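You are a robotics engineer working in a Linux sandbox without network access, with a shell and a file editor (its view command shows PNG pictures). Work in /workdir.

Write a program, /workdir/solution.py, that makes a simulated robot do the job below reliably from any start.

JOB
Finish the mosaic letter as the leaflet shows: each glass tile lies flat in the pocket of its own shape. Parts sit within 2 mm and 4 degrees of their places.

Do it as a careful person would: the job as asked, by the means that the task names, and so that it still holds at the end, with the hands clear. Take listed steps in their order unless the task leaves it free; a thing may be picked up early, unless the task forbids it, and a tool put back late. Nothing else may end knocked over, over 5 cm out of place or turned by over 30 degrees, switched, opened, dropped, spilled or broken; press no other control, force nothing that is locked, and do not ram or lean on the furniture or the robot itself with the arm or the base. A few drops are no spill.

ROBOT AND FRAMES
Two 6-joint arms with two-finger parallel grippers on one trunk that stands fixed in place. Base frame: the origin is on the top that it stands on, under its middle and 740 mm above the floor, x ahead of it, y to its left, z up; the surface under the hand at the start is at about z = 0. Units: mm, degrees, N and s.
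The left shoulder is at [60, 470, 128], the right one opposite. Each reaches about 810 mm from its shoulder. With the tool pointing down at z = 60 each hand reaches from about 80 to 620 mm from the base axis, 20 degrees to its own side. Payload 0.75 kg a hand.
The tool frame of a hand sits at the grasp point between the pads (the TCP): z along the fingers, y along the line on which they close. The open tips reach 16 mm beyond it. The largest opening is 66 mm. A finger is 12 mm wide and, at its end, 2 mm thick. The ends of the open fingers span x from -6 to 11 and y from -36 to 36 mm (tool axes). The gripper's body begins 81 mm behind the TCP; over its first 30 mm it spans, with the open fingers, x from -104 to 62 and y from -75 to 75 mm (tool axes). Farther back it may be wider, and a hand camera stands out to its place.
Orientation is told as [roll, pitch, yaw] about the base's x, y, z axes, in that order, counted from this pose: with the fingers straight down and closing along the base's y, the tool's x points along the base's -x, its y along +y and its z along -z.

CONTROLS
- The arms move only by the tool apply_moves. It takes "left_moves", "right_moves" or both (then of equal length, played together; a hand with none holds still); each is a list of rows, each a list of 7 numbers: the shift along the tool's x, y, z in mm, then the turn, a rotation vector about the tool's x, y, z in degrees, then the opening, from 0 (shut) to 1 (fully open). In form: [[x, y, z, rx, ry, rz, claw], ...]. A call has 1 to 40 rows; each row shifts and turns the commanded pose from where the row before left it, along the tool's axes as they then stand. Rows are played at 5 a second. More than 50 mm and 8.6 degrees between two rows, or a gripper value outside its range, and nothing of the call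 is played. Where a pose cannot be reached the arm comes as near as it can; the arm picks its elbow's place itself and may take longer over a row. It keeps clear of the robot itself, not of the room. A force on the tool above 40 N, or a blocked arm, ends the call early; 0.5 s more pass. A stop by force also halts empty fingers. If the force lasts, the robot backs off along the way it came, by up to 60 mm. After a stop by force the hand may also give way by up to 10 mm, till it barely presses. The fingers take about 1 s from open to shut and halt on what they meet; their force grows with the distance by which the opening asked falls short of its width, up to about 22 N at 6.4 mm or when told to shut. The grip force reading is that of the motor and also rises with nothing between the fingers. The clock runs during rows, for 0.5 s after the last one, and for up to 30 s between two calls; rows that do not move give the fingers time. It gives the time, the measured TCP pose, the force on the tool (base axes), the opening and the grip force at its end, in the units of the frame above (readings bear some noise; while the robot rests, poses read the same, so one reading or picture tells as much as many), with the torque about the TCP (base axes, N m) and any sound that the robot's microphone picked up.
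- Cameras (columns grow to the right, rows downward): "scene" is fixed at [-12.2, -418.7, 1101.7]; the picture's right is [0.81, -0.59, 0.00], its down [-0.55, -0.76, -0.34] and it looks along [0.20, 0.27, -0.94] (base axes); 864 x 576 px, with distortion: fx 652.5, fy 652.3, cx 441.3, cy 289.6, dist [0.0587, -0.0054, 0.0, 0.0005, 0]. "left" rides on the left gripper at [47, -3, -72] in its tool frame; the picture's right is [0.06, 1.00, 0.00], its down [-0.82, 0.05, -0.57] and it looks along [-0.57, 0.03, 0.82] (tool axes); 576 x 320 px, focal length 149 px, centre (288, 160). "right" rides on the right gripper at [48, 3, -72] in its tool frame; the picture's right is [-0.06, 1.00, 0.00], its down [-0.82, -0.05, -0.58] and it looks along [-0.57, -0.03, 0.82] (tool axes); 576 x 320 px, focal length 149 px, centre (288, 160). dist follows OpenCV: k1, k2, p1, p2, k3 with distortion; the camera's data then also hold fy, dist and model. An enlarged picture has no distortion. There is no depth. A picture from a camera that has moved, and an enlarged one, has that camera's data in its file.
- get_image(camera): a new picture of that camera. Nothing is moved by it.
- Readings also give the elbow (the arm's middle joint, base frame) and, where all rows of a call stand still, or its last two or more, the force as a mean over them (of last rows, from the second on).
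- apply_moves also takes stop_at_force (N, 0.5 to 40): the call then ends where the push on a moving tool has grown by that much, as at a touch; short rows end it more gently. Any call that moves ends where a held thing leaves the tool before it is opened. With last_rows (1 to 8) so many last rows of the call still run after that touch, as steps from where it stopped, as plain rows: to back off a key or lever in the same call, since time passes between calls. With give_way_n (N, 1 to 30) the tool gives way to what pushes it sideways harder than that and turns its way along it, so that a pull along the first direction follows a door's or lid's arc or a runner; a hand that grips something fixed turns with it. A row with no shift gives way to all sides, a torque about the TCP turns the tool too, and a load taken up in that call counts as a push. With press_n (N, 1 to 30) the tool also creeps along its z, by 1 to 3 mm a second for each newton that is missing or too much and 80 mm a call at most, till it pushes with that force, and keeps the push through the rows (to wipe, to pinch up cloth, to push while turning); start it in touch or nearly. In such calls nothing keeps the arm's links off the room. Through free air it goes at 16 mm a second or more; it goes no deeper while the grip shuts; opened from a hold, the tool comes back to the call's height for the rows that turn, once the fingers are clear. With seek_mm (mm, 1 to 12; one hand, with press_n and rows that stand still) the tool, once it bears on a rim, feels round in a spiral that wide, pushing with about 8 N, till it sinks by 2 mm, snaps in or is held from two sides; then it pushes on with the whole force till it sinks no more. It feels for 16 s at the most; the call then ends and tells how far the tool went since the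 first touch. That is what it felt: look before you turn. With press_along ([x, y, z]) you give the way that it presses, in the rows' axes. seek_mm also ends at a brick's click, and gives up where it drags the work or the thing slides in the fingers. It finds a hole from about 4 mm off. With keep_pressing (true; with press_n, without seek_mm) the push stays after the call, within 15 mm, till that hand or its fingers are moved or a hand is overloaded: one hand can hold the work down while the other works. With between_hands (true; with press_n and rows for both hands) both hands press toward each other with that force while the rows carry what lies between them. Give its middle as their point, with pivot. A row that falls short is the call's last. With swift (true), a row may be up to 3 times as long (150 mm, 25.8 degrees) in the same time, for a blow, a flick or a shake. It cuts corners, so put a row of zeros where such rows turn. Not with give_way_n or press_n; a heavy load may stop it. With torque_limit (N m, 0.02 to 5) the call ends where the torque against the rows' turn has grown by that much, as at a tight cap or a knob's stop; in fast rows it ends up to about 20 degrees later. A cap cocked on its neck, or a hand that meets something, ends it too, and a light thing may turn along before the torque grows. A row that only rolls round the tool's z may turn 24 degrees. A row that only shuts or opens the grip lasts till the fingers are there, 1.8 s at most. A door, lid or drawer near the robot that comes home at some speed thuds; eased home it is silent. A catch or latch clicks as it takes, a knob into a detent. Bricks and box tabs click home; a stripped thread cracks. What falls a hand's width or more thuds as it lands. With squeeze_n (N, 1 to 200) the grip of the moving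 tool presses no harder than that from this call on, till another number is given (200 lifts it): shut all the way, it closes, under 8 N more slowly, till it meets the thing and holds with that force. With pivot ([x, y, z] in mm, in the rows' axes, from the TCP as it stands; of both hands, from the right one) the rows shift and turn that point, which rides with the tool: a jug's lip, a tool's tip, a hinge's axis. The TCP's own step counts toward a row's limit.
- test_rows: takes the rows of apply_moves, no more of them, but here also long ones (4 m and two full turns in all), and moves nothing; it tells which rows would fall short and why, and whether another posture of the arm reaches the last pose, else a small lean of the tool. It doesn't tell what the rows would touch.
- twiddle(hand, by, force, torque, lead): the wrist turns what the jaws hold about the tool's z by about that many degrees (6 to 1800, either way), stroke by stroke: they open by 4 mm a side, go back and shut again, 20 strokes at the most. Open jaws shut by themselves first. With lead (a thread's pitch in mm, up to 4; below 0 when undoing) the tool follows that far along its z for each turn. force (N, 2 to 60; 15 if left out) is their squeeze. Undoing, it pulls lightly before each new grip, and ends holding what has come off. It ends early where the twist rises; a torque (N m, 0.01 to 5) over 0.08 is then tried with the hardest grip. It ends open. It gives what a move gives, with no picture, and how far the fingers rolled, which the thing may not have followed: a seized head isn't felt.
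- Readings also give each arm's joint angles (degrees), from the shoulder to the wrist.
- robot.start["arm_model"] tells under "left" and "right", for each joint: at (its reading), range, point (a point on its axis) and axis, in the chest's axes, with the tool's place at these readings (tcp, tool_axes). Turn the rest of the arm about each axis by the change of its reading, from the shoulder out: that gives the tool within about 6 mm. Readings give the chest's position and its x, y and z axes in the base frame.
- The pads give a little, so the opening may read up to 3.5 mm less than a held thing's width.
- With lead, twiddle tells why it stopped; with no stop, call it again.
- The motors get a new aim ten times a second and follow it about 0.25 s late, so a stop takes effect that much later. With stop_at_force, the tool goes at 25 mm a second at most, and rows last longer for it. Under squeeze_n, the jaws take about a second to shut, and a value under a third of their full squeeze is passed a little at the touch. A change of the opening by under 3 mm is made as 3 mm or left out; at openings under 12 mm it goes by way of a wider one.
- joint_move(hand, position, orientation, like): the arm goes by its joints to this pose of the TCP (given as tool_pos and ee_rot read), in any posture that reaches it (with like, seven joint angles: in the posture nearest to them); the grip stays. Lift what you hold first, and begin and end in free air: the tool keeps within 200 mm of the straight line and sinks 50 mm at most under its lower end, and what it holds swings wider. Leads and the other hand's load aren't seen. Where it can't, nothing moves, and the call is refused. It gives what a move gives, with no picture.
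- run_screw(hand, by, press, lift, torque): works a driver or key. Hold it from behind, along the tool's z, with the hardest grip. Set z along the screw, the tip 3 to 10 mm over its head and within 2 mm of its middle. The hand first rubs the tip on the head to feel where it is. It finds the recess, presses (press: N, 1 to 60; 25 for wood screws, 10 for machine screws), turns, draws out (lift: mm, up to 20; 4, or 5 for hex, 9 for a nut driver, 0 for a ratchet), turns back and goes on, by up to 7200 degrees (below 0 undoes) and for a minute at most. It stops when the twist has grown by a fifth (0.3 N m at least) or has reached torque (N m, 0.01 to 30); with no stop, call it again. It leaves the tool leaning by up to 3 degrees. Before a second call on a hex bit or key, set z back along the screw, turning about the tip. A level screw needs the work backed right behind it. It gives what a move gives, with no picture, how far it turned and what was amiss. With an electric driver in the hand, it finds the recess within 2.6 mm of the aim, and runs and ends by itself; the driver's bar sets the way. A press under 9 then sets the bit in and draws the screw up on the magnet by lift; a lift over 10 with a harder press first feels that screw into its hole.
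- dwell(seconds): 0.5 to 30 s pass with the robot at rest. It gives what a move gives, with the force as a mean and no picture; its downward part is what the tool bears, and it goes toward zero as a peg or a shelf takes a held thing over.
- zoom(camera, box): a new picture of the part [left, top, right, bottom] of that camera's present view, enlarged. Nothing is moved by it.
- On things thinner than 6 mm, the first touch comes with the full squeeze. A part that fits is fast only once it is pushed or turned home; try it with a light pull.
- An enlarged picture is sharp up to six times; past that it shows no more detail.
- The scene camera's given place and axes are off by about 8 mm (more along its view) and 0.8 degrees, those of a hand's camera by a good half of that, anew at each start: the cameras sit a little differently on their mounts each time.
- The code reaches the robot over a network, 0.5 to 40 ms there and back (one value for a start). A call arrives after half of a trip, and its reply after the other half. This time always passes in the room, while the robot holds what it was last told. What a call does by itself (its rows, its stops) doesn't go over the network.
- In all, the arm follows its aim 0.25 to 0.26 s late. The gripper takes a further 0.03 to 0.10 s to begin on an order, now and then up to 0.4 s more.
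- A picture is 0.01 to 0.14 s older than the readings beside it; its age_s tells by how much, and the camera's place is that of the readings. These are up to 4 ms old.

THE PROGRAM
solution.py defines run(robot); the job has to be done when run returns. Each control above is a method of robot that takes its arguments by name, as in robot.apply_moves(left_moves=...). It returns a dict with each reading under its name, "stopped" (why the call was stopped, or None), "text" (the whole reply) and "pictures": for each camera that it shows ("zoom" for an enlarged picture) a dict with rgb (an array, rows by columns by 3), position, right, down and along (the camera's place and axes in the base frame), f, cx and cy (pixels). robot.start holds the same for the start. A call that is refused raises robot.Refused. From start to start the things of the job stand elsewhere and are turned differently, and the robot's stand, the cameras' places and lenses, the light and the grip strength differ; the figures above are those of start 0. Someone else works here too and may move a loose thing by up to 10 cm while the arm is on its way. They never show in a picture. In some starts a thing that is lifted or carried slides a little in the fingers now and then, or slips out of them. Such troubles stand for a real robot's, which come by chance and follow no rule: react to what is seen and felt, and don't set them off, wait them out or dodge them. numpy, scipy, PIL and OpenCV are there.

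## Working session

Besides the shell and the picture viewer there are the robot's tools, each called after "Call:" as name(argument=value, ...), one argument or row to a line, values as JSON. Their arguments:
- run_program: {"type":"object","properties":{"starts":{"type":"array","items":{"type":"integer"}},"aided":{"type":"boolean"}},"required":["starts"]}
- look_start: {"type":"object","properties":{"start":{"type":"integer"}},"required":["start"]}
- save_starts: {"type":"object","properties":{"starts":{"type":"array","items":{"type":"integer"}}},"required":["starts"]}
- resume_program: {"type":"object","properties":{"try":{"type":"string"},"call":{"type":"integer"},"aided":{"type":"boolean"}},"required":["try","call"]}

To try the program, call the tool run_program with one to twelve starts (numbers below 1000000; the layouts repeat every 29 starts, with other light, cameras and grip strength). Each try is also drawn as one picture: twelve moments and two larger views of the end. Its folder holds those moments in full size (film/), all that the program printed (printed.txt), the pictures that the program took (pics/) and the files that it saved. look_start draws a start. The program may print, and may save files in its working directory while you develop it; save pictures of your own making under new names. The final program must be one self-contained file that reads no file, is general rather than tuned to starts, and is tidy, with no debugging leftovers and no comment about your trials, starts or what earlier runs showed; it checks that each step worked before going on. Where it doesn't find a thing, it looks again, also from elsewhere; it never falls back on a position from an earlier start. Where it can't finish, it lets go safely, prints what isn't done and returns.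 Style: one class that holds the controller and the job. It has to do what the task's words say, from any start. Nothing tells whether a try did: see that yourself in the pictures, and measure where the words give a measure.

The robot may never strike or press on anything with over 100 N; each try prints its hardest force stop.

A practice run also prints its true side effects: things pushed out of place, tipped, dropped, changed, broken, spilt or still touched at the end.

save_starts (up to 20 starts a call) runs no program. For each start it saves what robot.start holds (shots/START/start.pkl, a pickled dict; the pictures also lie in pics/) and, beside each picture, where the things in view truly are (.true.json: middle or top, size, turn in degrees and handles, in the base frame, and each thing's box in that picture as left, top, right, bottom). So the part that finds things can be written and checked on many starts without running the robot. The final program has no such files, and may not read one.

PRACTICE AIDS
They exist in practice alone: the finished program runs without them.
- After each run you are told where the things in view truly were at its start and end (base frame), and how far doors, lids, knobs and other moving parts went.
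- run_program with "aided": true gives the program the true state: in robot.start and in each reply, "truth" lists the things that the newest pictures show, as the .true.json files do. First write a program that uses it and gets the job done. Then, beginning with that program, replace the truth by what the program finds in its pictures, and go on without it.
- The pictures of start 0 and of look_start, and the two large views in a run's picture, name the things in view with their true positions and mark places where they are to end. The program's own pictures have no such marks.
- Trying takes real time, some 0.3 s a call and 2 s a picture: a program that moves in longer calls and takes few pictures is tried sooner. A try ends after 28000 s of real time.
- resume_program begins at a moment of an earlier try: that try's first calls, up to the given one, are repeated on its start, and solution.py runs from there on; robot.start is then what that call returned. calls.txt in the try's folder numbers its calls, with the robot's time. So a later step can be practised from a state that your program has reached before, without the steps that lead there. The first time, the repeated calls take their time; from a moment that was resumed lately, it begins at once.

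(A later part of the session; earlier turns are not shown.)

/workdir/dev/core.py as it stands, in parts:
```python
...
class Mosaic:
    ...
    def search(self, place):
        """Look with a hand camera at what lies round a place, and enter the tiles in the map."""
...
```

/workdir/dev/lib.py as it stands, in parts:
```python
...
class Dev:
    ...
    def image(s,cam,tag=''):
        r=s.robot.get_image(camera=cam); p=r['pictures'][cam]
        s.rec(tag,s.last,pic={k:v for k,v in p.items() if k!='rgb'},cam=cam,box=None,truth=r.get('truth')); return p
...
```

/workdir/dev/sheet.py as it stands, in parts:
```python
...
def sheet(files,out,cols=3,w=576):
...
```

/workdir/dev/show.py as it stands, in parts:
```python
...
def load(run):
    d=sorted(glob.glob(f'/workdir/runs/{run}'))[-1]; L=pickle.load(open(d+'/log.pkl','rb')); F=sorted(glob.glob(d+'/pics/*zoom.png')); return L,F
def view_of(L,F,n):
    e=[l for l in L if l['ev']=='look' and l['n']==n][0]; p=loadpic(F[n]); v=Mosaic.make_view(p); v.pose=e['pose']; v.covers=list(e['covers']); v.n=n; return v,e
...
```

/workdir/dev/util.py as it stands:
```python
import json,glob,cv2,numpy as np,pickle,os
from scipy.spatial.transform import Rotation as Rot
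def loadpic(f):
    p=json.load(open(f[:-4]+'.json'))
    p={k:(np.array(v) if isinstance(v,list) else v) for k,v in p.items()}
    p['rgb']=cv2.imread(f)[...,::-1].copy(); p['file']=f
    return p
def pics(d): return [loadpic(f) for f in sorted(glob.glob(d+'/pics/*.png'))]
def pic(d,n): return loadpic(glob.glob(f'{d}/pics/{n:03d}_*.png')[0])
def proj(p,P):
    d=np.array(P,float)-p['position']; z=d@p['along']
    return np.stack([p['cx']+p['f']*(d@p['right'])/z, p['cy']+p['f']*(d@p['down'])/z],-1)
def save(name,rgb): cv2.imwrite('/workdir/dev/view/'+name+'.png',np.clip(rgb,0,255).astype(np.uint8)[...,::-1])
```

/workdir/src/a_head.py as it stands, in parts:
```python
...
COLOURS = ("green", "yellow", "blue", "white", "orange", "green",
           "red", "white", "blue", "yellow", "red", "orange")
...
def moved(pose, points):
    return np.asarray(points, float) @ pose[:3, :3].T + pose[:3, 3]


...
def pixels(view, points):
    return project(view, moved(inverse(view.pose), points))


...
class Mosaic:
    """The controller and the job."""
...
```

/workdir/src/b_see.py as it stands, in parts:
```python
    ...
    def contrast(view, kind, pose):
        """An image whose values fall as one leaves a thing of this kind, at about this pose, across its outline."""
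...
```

View /workdir/dev/view/s.png

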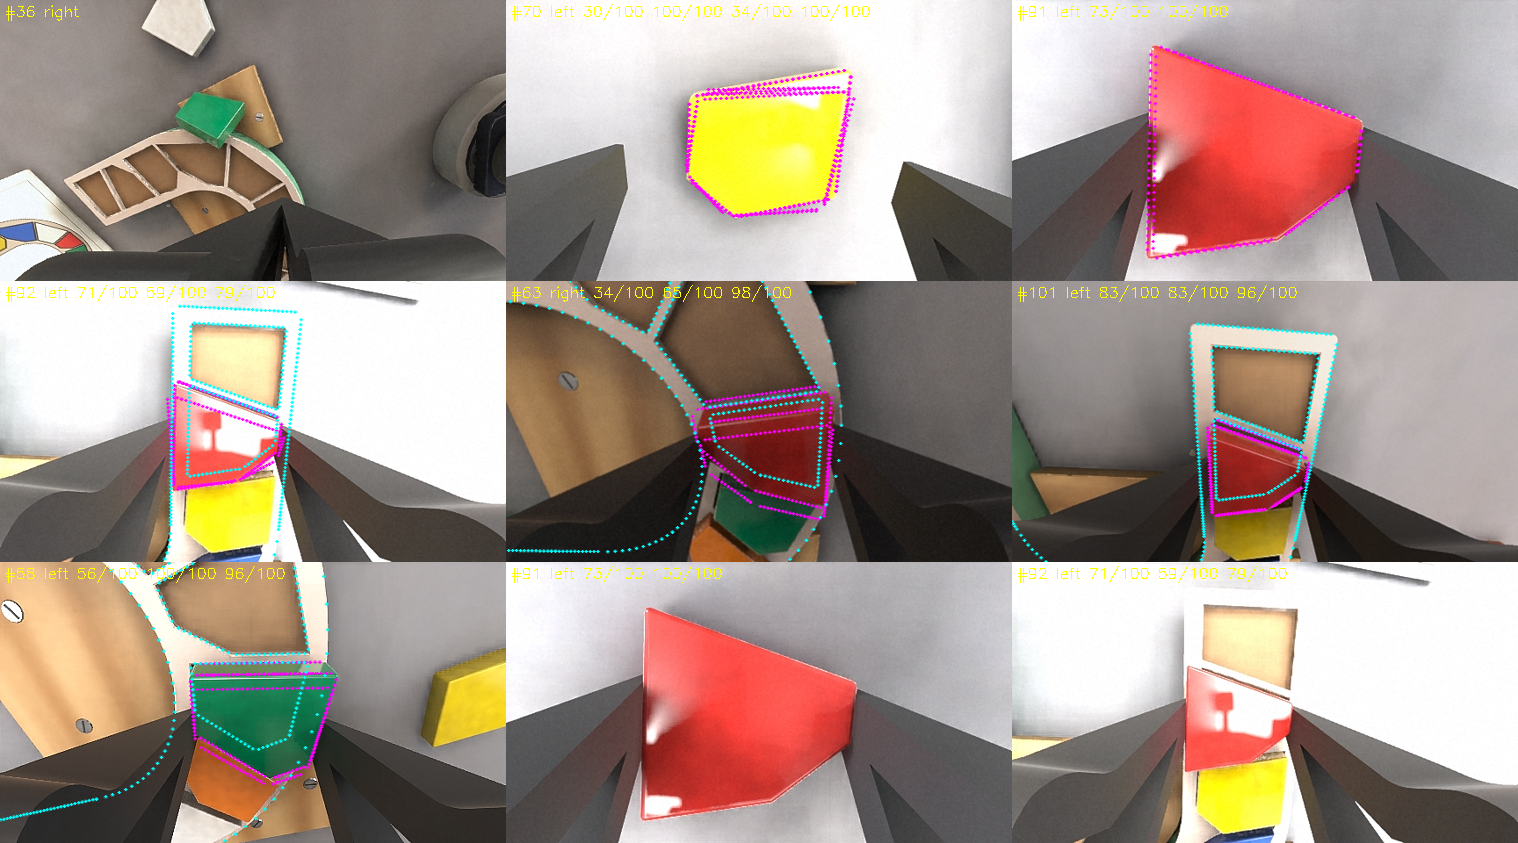

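```bash
cd /workdir && cat > dev/st.py <<'EOF'
import sys,glob,re,numpy as np
Z=[];low=[];nn=[];S=[];loads=[]
for d in sorted(sum([glob.glob('/workdir/runs/%s_start*'%a) for a in sys.argv[1:]],[])):
    seq=''; prev=None
    for l in open(d+'/log.txt'):
        if 'LOWER' in l:
            v=[float(x) for x in l.split('[')[1].split(']')[0].split()]; low.append(v[2]); seq+='+' if v[2]<2.2 else '-'; nn.append(prev)
        if 'steer' in l: m=re.search(r'-> (\d+) (\w+)',l); prev=(int(m[1]),m[2]=='True')
        if 'SEATED' in l:
            m=re.search(r'SEATED (\d+) (\w+) s([\d.]+) z (\S+)\.\.(\S+) xy (\S+)',l); r=[float(m[i]) for i in(3,4,5,6)]; S.append(r)
            if m[2]!='True' or r[0]<.7 or max(-r[1],r[2])>1.8 or r[3]>2.2 or 'noseat' in l: print('   ',d[14:],l.strip())
    print(d[14:],seq,[l.strip() for l in open(d+'/log.txt') if ' END ' in l])
low=np.array(low); S=np.array(S); nn=np.array(nn)
print('plunges',len(low),'ok %.2f'%(low<2.2).mean(),'nudges %.1f'%nn[:,0].mean(),'arrived %.2f'%nn[:,1].mean(),'ok|arrived %.2f'%(low<2.2)[nn[:,1]>0].mean(),np.histogram(low,np.arange(-3,5.1,.5))[0])
print('seated pct 1/10/50/90/99',np.percentile(S,[1,10,50,90,99],axis=0).T.round(2).tolist())
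EOF
python3 dev/st.py 018; grep -A42 "PLAN 10" runs/018_start10/log.txt | cut -c1-140 | head -64
```

```text
    018_start1 204    SEATED 3 False s0.71 z 2.9..5.7 xy 2.5
    018_start1 207    SEATED 3 False s0.70 z 5.8..6.5 xy 1.2
018_start1 ++++++++++ ['533 END real 682 [2, 1, 1, 1, 1, 1, 1, 1, 1, 9, 13, 0]']
    018_start10 741    SEATED 11 True s1.00 z -2.1..0.3 xy 1.1
018_start10 ++++-++-++++--+ ['770 END real 947 [3, 2, 3, 2, 3, 2, 2, 2, 2, 2, 5, 2]']
    018_start23 668    SEATED 5 True s1.00 z -2.2..-1.3 xy 0.6
018_start23 ++++-+++-+-++---++ ['683 END real 862 [3, 2, 3, 2, 3, 2, 6, 2, 2, 2, 2, 2]']
    018_start25 645    SEATED 5 True s1.00 z -2.1..-1.3 xy 1.0
018_start25 ++++++++++++ ['656 END real 860 [7, 3, 2, 2, 2, 2, 2, 3, 3, 3, 3, 2]']
018_start27  ['346 END real 447 [13, 0, 0, 0, 0, 0, 0, 0, 0, 0, 0, 0]']
018_start3 ++++++++++++ ['555 END real 693 [3, 2, 4, 2, 3, 3, 2, 2, 2, 2, 2, 2]']
plunges 67 ok 0.85 nudges 5.7 arrived 0.78 ok|arrived 0.87 [ 0  0  0  4 19 12 13  6  1  2  5  3  2  0  0  0]
seated pct 1/10/50/90/99 [[0.72, 0.96, 1.0, 1.0, 1.0], [-2.1, -1.4, -1.0, -0.2, 2.73], [-1.3, -0.8, -0.2, 0.3, 5.36], [0.11, 0.37, 0.7, 1.03, 1.4]]
 572 PLAN 10 red [518 425 0] left lean 0 cost 0.2  (0s; real 727)
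 580    fit #98 red s1.00 n107 z 1.2 tilt 0.0 d [-0.1 -0.5 0.2 0.0 0.0 -1.2]
 581    steer [0.5 1.3 -6.0 0.2 -0.3 -0.1] -> 1 True [0.9 0.1 1.8 -0.2 -0.4 -0.0]
 585    steer [0.4 0.6 1.2 -0.1 -0.4 -0.1] -> 2 True [0.2 -0.6 -0.9 -0.2 -0.0 -0.1]
 586    fit #99 red s0.97 n68 z 1.2 tilt 0.0 d [0.2 -0.3 0.0 0.0 0.0 -0.1]
 586    load [-0.2 0.1 -0.6 0.2 -0.2 0.1] open 39.4/40.5
 594    fit #100 red s0.62 n43 z 43.7 tilt 0.5 d [-0.5 0.0 -0.7 -0.0 0.2 -0.3]
 594    fit #100 red s0.75 n51 z 45.3 tilt 7.4 d [2.6 0.2 0.7 -0.3 -7.1 0.9]
 594    load [2.9 0.5 -1.1 -0.4 -7.5 -1.0] open 39.4/40.5
 594    fit #100 pocket s0.95 n160 z 0.1 tilt 0.2 d [-0.4 0.0 0.1 -0.0 0.2 -0.1]
 597    steer [-4.7 -0.2 -0.3 0.2 -7.2 -0.9] -> 3 False [-0.5 1.2 1.7 0.2 0.3 0.2]
 600    steer [-1.6 -0.4 3.8 -0.0 -0.1 -0.5] -> 1 True [0.3 -0.2 0.4 0.5 -0.6 -0.2]
 601    LOWER [0.2 -0.2 3.1 -0.6 0.5 0.2] F [2.4, -4.4, 9.4]
 602    fit #101 red s0.84 n57 z 36.2 tilt 1.1 d [0.1 -0.1 0.9 -0.0 0.2 0.1]
 602    fit #101 red s0.84 n57 z 35.7 tilt 2.3 d [2.6 -0.0 3.0 -0.3 -6.8 0.9]
 602    load [3.1 0.6 -2.0 -0.4 -7.6 -1.1] open 39.4/40.5
 602    fit #101 pocket s0.97 n161 z -0.1 tilt 0.1 d [-1.3 0.2 -0.1 0.1 0.1 -0.5]
 602 TROUBLE tile 11 has slid too far in the fingers
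 602 RECOVER 10 [356 2 40]
 607    fit #102 red s0.86 n59 z 29.5 tilt 0.4 d [0.1 -0.1 0.7 -0.0 0.0 -0.0]
 607    load [3.3 0.7 -2.6 -0.4 -7.7 -1.0] open 39.4/40.5
 610    steer [-1.1 -2.4 -1.5 -0.1 0.0 -0.4] -> 2 True [-1.8 -1.1 -0.5 0.0 0.5 0.0]
 612    lower [1.9 0.8 4.3 -0.1 -0.5 -0.0] F [-5.0, 8.3, 9.9]
 619   spot #103 [387 91]  10:0.87(383,93) 0s
 619 PLAN 10 red [383 93 0] left lean 0 cost 0.2  (0s; real 779)
 624    fit #104 red s1.00 n91 z -0.3 tilt 0.0 d [0.2 -0.5 -0.8 0.0 0.0 -0.4]
 625    steer [-1.0 -0.5 -10.9 0.1 0.3 -0.0] -> 1 True [0.5 -0.7 2.4 0.0 -0.1 0.2]
 626    steer [0.5 -0.8 0.8 0.0 -0.1 0.2] -> 0 True 
 628    fit #105 red s0.97 n67 z -0.0 tilt 0.1 d [0.1 0.8 0.3 0.0 0.1 0.3]
 628    load [0.4 0.2 -1.7 0.1 -0.0 -0.4] open 39.4/40.5
 630    fit #106 red s0.62 n43 z 43.6 tilt 0.6 d [-0.5 -0.0 -0.3 0.0 -0.0 0.0]
 630    fit #106 red s0.62 n43 z 43.3 tilt 10.4 d [1.5 0.2 -0.7 -0.1 -2.8 0.6]
 630 TROUBLE tile 11 does not sit in the fingers as it should
 630 RECOVER 10 [357 4 49]
 636    fit #107 red s1.00 n90 z 27.4 tilt 0.8 d [-0.7 0.2 -0.5 -0.0 1.0 -0.3]
 636    load [-0.2 0.0 -1.1 0.1 -1.0 -0.1] open 39.4/40.5
 637    steer [-0.1 -0.8 -0.5 -0.0 -0.3 -0.1] -> 0 True 
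 639    lower [-0.8 2.1 -0.5 0.4 0.6 0.2] F [2.6, -3.3, 7.9]
 645   spot #108 [384 92]  10:0.90(385,93) 0s
 645 PLAN 10 red [385 93 0] left lean 0 cost 0.2  (0s; real 809)
 649    fit #109 red s1.00 n108 z -0.2 tilt 0.0 d [0.0 0.2 -0.5 0.0 0.0 -2.2]
 650    steer [-1.3 0.9 -12.3 0.4 0.4 0.1] -> 1 True [0.6 0.7 -0.1 -0.0 -0.2 0.2]
 654    steer [-1.3 -1.5 1.2 -0.0 -0.2 -0.2] -> 2 True [0.5 -0.3 -0.3 0.1 0.3 -0.3]
 655    fit #110 red s1.00 n78 z -0.0 tilt 0.1 d [-0.2 -0.0 0.2 0.0 0.1 -0.1]
 655    load [0.3 0.1 0.6 0.4 -0.1 -0.0] open 39.4/40.5
 658    fit #111 red s0.63 n43 z 45.0 tilt 0.9 d [-0.2 -0.1 -0.2 0.0 0.0 0.5]
 658    fit #111 red s0.66 n46 z 46.3 tilt 8.2 d [2.1 0.1 0.8 -0.2 -4.7 0.6]
 658 TROUBLE tile 11 does not sit in the fingers as it should
 658 RECOVER 10 [357 4 52]
 666    fit #112 red s0.99 n95 z 26.5 tilt 1.1 d [-0.3 0.2 -0.3 0.0 1.2 0.2]
 666    load [0.1 -0.1 1.0 0.4 -1.3 -0.2] open 39.4/40.5
 667    steer [1.0 -1.1 -0.2 -0.2 -0.0 -0.0] -> 0 True 
 668    lower [-1.3 1.8 -0.1 0.4 0.2 0.1] F [-4.1, 5.0, 4.9]
 673   spot #113 [384 92]  10:0.86(384,93) 0s
 673 PLAN 10 red [384 93 0] left lean 0 cost 0.2  (0s; real 842)
 675    fit #114 red s1.00 n118 z -0.3 tilt 0.0 d [-0.7 0.0 -1.9 -0.0 0.0 -2.1]
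 676    steer [0.9 -1.0 -8.9 0.1 -0.1 -0.2] -> 1 True [0.5 -0.5 -0.1 0.1 -0.1 0.2]
 683    steer [1.7 -2.1 3.0 -0.4 -0.6 0.1] -> 6 True [-0.0 -0.1 -0.1 -0.0 -0.1 -0.0]
 685    fit #115 red s1.00 n85 z -0.2 tilt 0.0 d [-0.4 -0.1 0.0 -0.0 -0.0 -0.0]
 685    load [-0.6 0.0 -0.4 -0.2 -0.1 0.0] open 39.4/40.5
 690    fit #116 red s0.70 n49 z 43.6 tilt 0.9 d [-0.3 -0.1 -0.6 0.0 -0.0 0.4]
 690    fit #116 red s0.68 n47 z 45.4 tilt 7.7 d [2.5 -0.0 1.2 -0.3 -7.6 0.5]
 690    load [-0.9 0.1 0.2 -0.2 -0.0 -0.4] open 39.4/40.5
 690    fit #116 pocket s0.94 n171 z -0.2 tilt 0.1 d [-1.1 0.3 -0.2 0.1 0.0 -0.5]
```

```bash
cd /workdir/dev && cat > z1.py <<'EOF'
from show import *
# crop round the tile: raw | first fit | contrast
ims=[]
for a in sys.argv[1:]:
    if '_' in a: L,F=load(a); continue
    n=int(a); v,e=view_of(L,F,n); f=[l for l in L if l['ev']=='fit' and l['n']==n and l['kind'] in COLOURS][0]
    P=pixels(v,moved(f['pose'],f['edges'][:,0])); c=(P.min(0)+P.max(0))/2; h=np.ptp(P,axis=0).max()*.62; z=190/h
    M=np.array([[z,0,190-c[0]*z],[0,z,190-c[1]*z]]); w=lambda im:cv2.warpAffine(im,M,(380,380),flags=cv2.INTER_CUBIC)
    raw=w(v.image[...,::-1].astype(np.uint8)); con=Mosaic.contrast(v,f['kind'],f['pose']); con=w(cv2.cvtColor(cv2.normalize(con,None,0,255,cv2.NORM_MINMAX).astype(np.uint8),cv2.COLOR_GRAY2BGR))
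    for p in (P-.5)@M[:,:2].T+M[:,2]: cv2.circle(con,(int(p[0]*4),int(p[1]*4)),4,(255,0,255),-1,cv2.LINE_AA,2)
    cv2.putText(raw,'#%d %d'%(n,f['m']),(4,16),0,.5,(0,255,255),1); ims+=[raw,con]
sheet(ims,'view/s.png',4,380)
EOF
python3 z1.py 018_start10 100 106 018_start23 63 018_start1 92 46 47; grep -B9 -A12 "SEATED 3 False s0.71" ../runs/018_start1/log.txt | cut -c1-140
```

```text
 186    load [-0.1 0.0 -0.2 -0.1 0.3 -0.2] open 37.7/38.8
 193    fit #43 white s0.96 n70 z 47.5 tilt 0.6 d [0.2 0.1 -0.2 0.0 -0.0 -0.2]
 193    load [-0.2 0.1 -0.0 -0.1 0.3 -0.0] open 37.7/38.8
 193    fit #43 pocket s0.95 n177 z -0.5 tilt 0.2 d [-0.4 -1.0 -0.5 -0.2 0.0 0.2]
 194    steer [0.6 -3.2 -3.2 -0.8 -0.0 0.2] -> 1 True [0.3 -1.6 1.5 -0.8 -0.1 0.2]
 199    steer [-1.3 0.8 -0.8 0.1 -0.1 -0.5] -> 4 True [-0.1 0.0 0.3 0.1 -0.4 0.1]
 200    LOWER [0.4 1.0 0.4 0.3 0.6 -0.1] F [-3.9, 6.5, 9.9]
 204    fit #44 pocket s0.97 n174 z 0.4 tilt 0.1 d [-0.1 0.2 0.4 -0.1 0.1 0.2]
 204    fit #44 white s0.71 n70 z 31.4 tilt 3.3 d [-2.4 -2.0 4.1 2.0 -2.7 -0.5]
 204    SEATED 3 False s0.71 z 2.9..5.7 xy 2.5 
 207    fit #45 pocket s0.96 n269 z 0.1 tilt 0.1 d [0.8 0.1 0.1 -0.0 0.1 0.1]
 207    fit #45 white s0.70 n69 z 33.3 tilt 0.9 d [-1.2 0.1 6.2 0.7 0.6 0.0]
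 207    SEATED 3 False s0.70 z 5.8..6.5 xy 1.2 
 210    fit #46 pocket s0.99 n303 z 0.0 tilt 0.1 d [-0.0 0.5 0.0 -0.1 0.1 0.2]
 210    fit #46 white s0.88 n86 z 27.3 tilt 0.4 d [-0.1 -0.2 0.4 -0.3 -0.0 -0.0]
 210    SEATED 3 True s0.88 z 0.3..0.5 xy 0.2 
 210 PLAN 4 orange [315 -272 0] right lean 0 cost 0.3  (0s; real 324)
 216    fit #47 orange s1.00 n91 z -1.6 tilt 0.0 d [0.6 2.0 -3.3 -0.0 0.0 2.5]
 218    steer [3.1 0.3 -8.0 0.5 -0.5 0.2] -> 1 True [0.1 0.5 0.3 0.2 -0.3 -0.0]
 220    steer [0.7 -1.2 0.3 0.1 0.1 -0.1] -> 1 True [0.2 -0.4 0.7 0.2 0.1 -0.1]
 221    fit #48 orange s1.00 n81 z -1.4 tilt 0.1 d [1.0 0.4 0.2 -0.1 0.1 -0.2]
 221    load [-0.4 0.0 -1.0 -0.2 0.2 0.1] open 41.2/42.2
```

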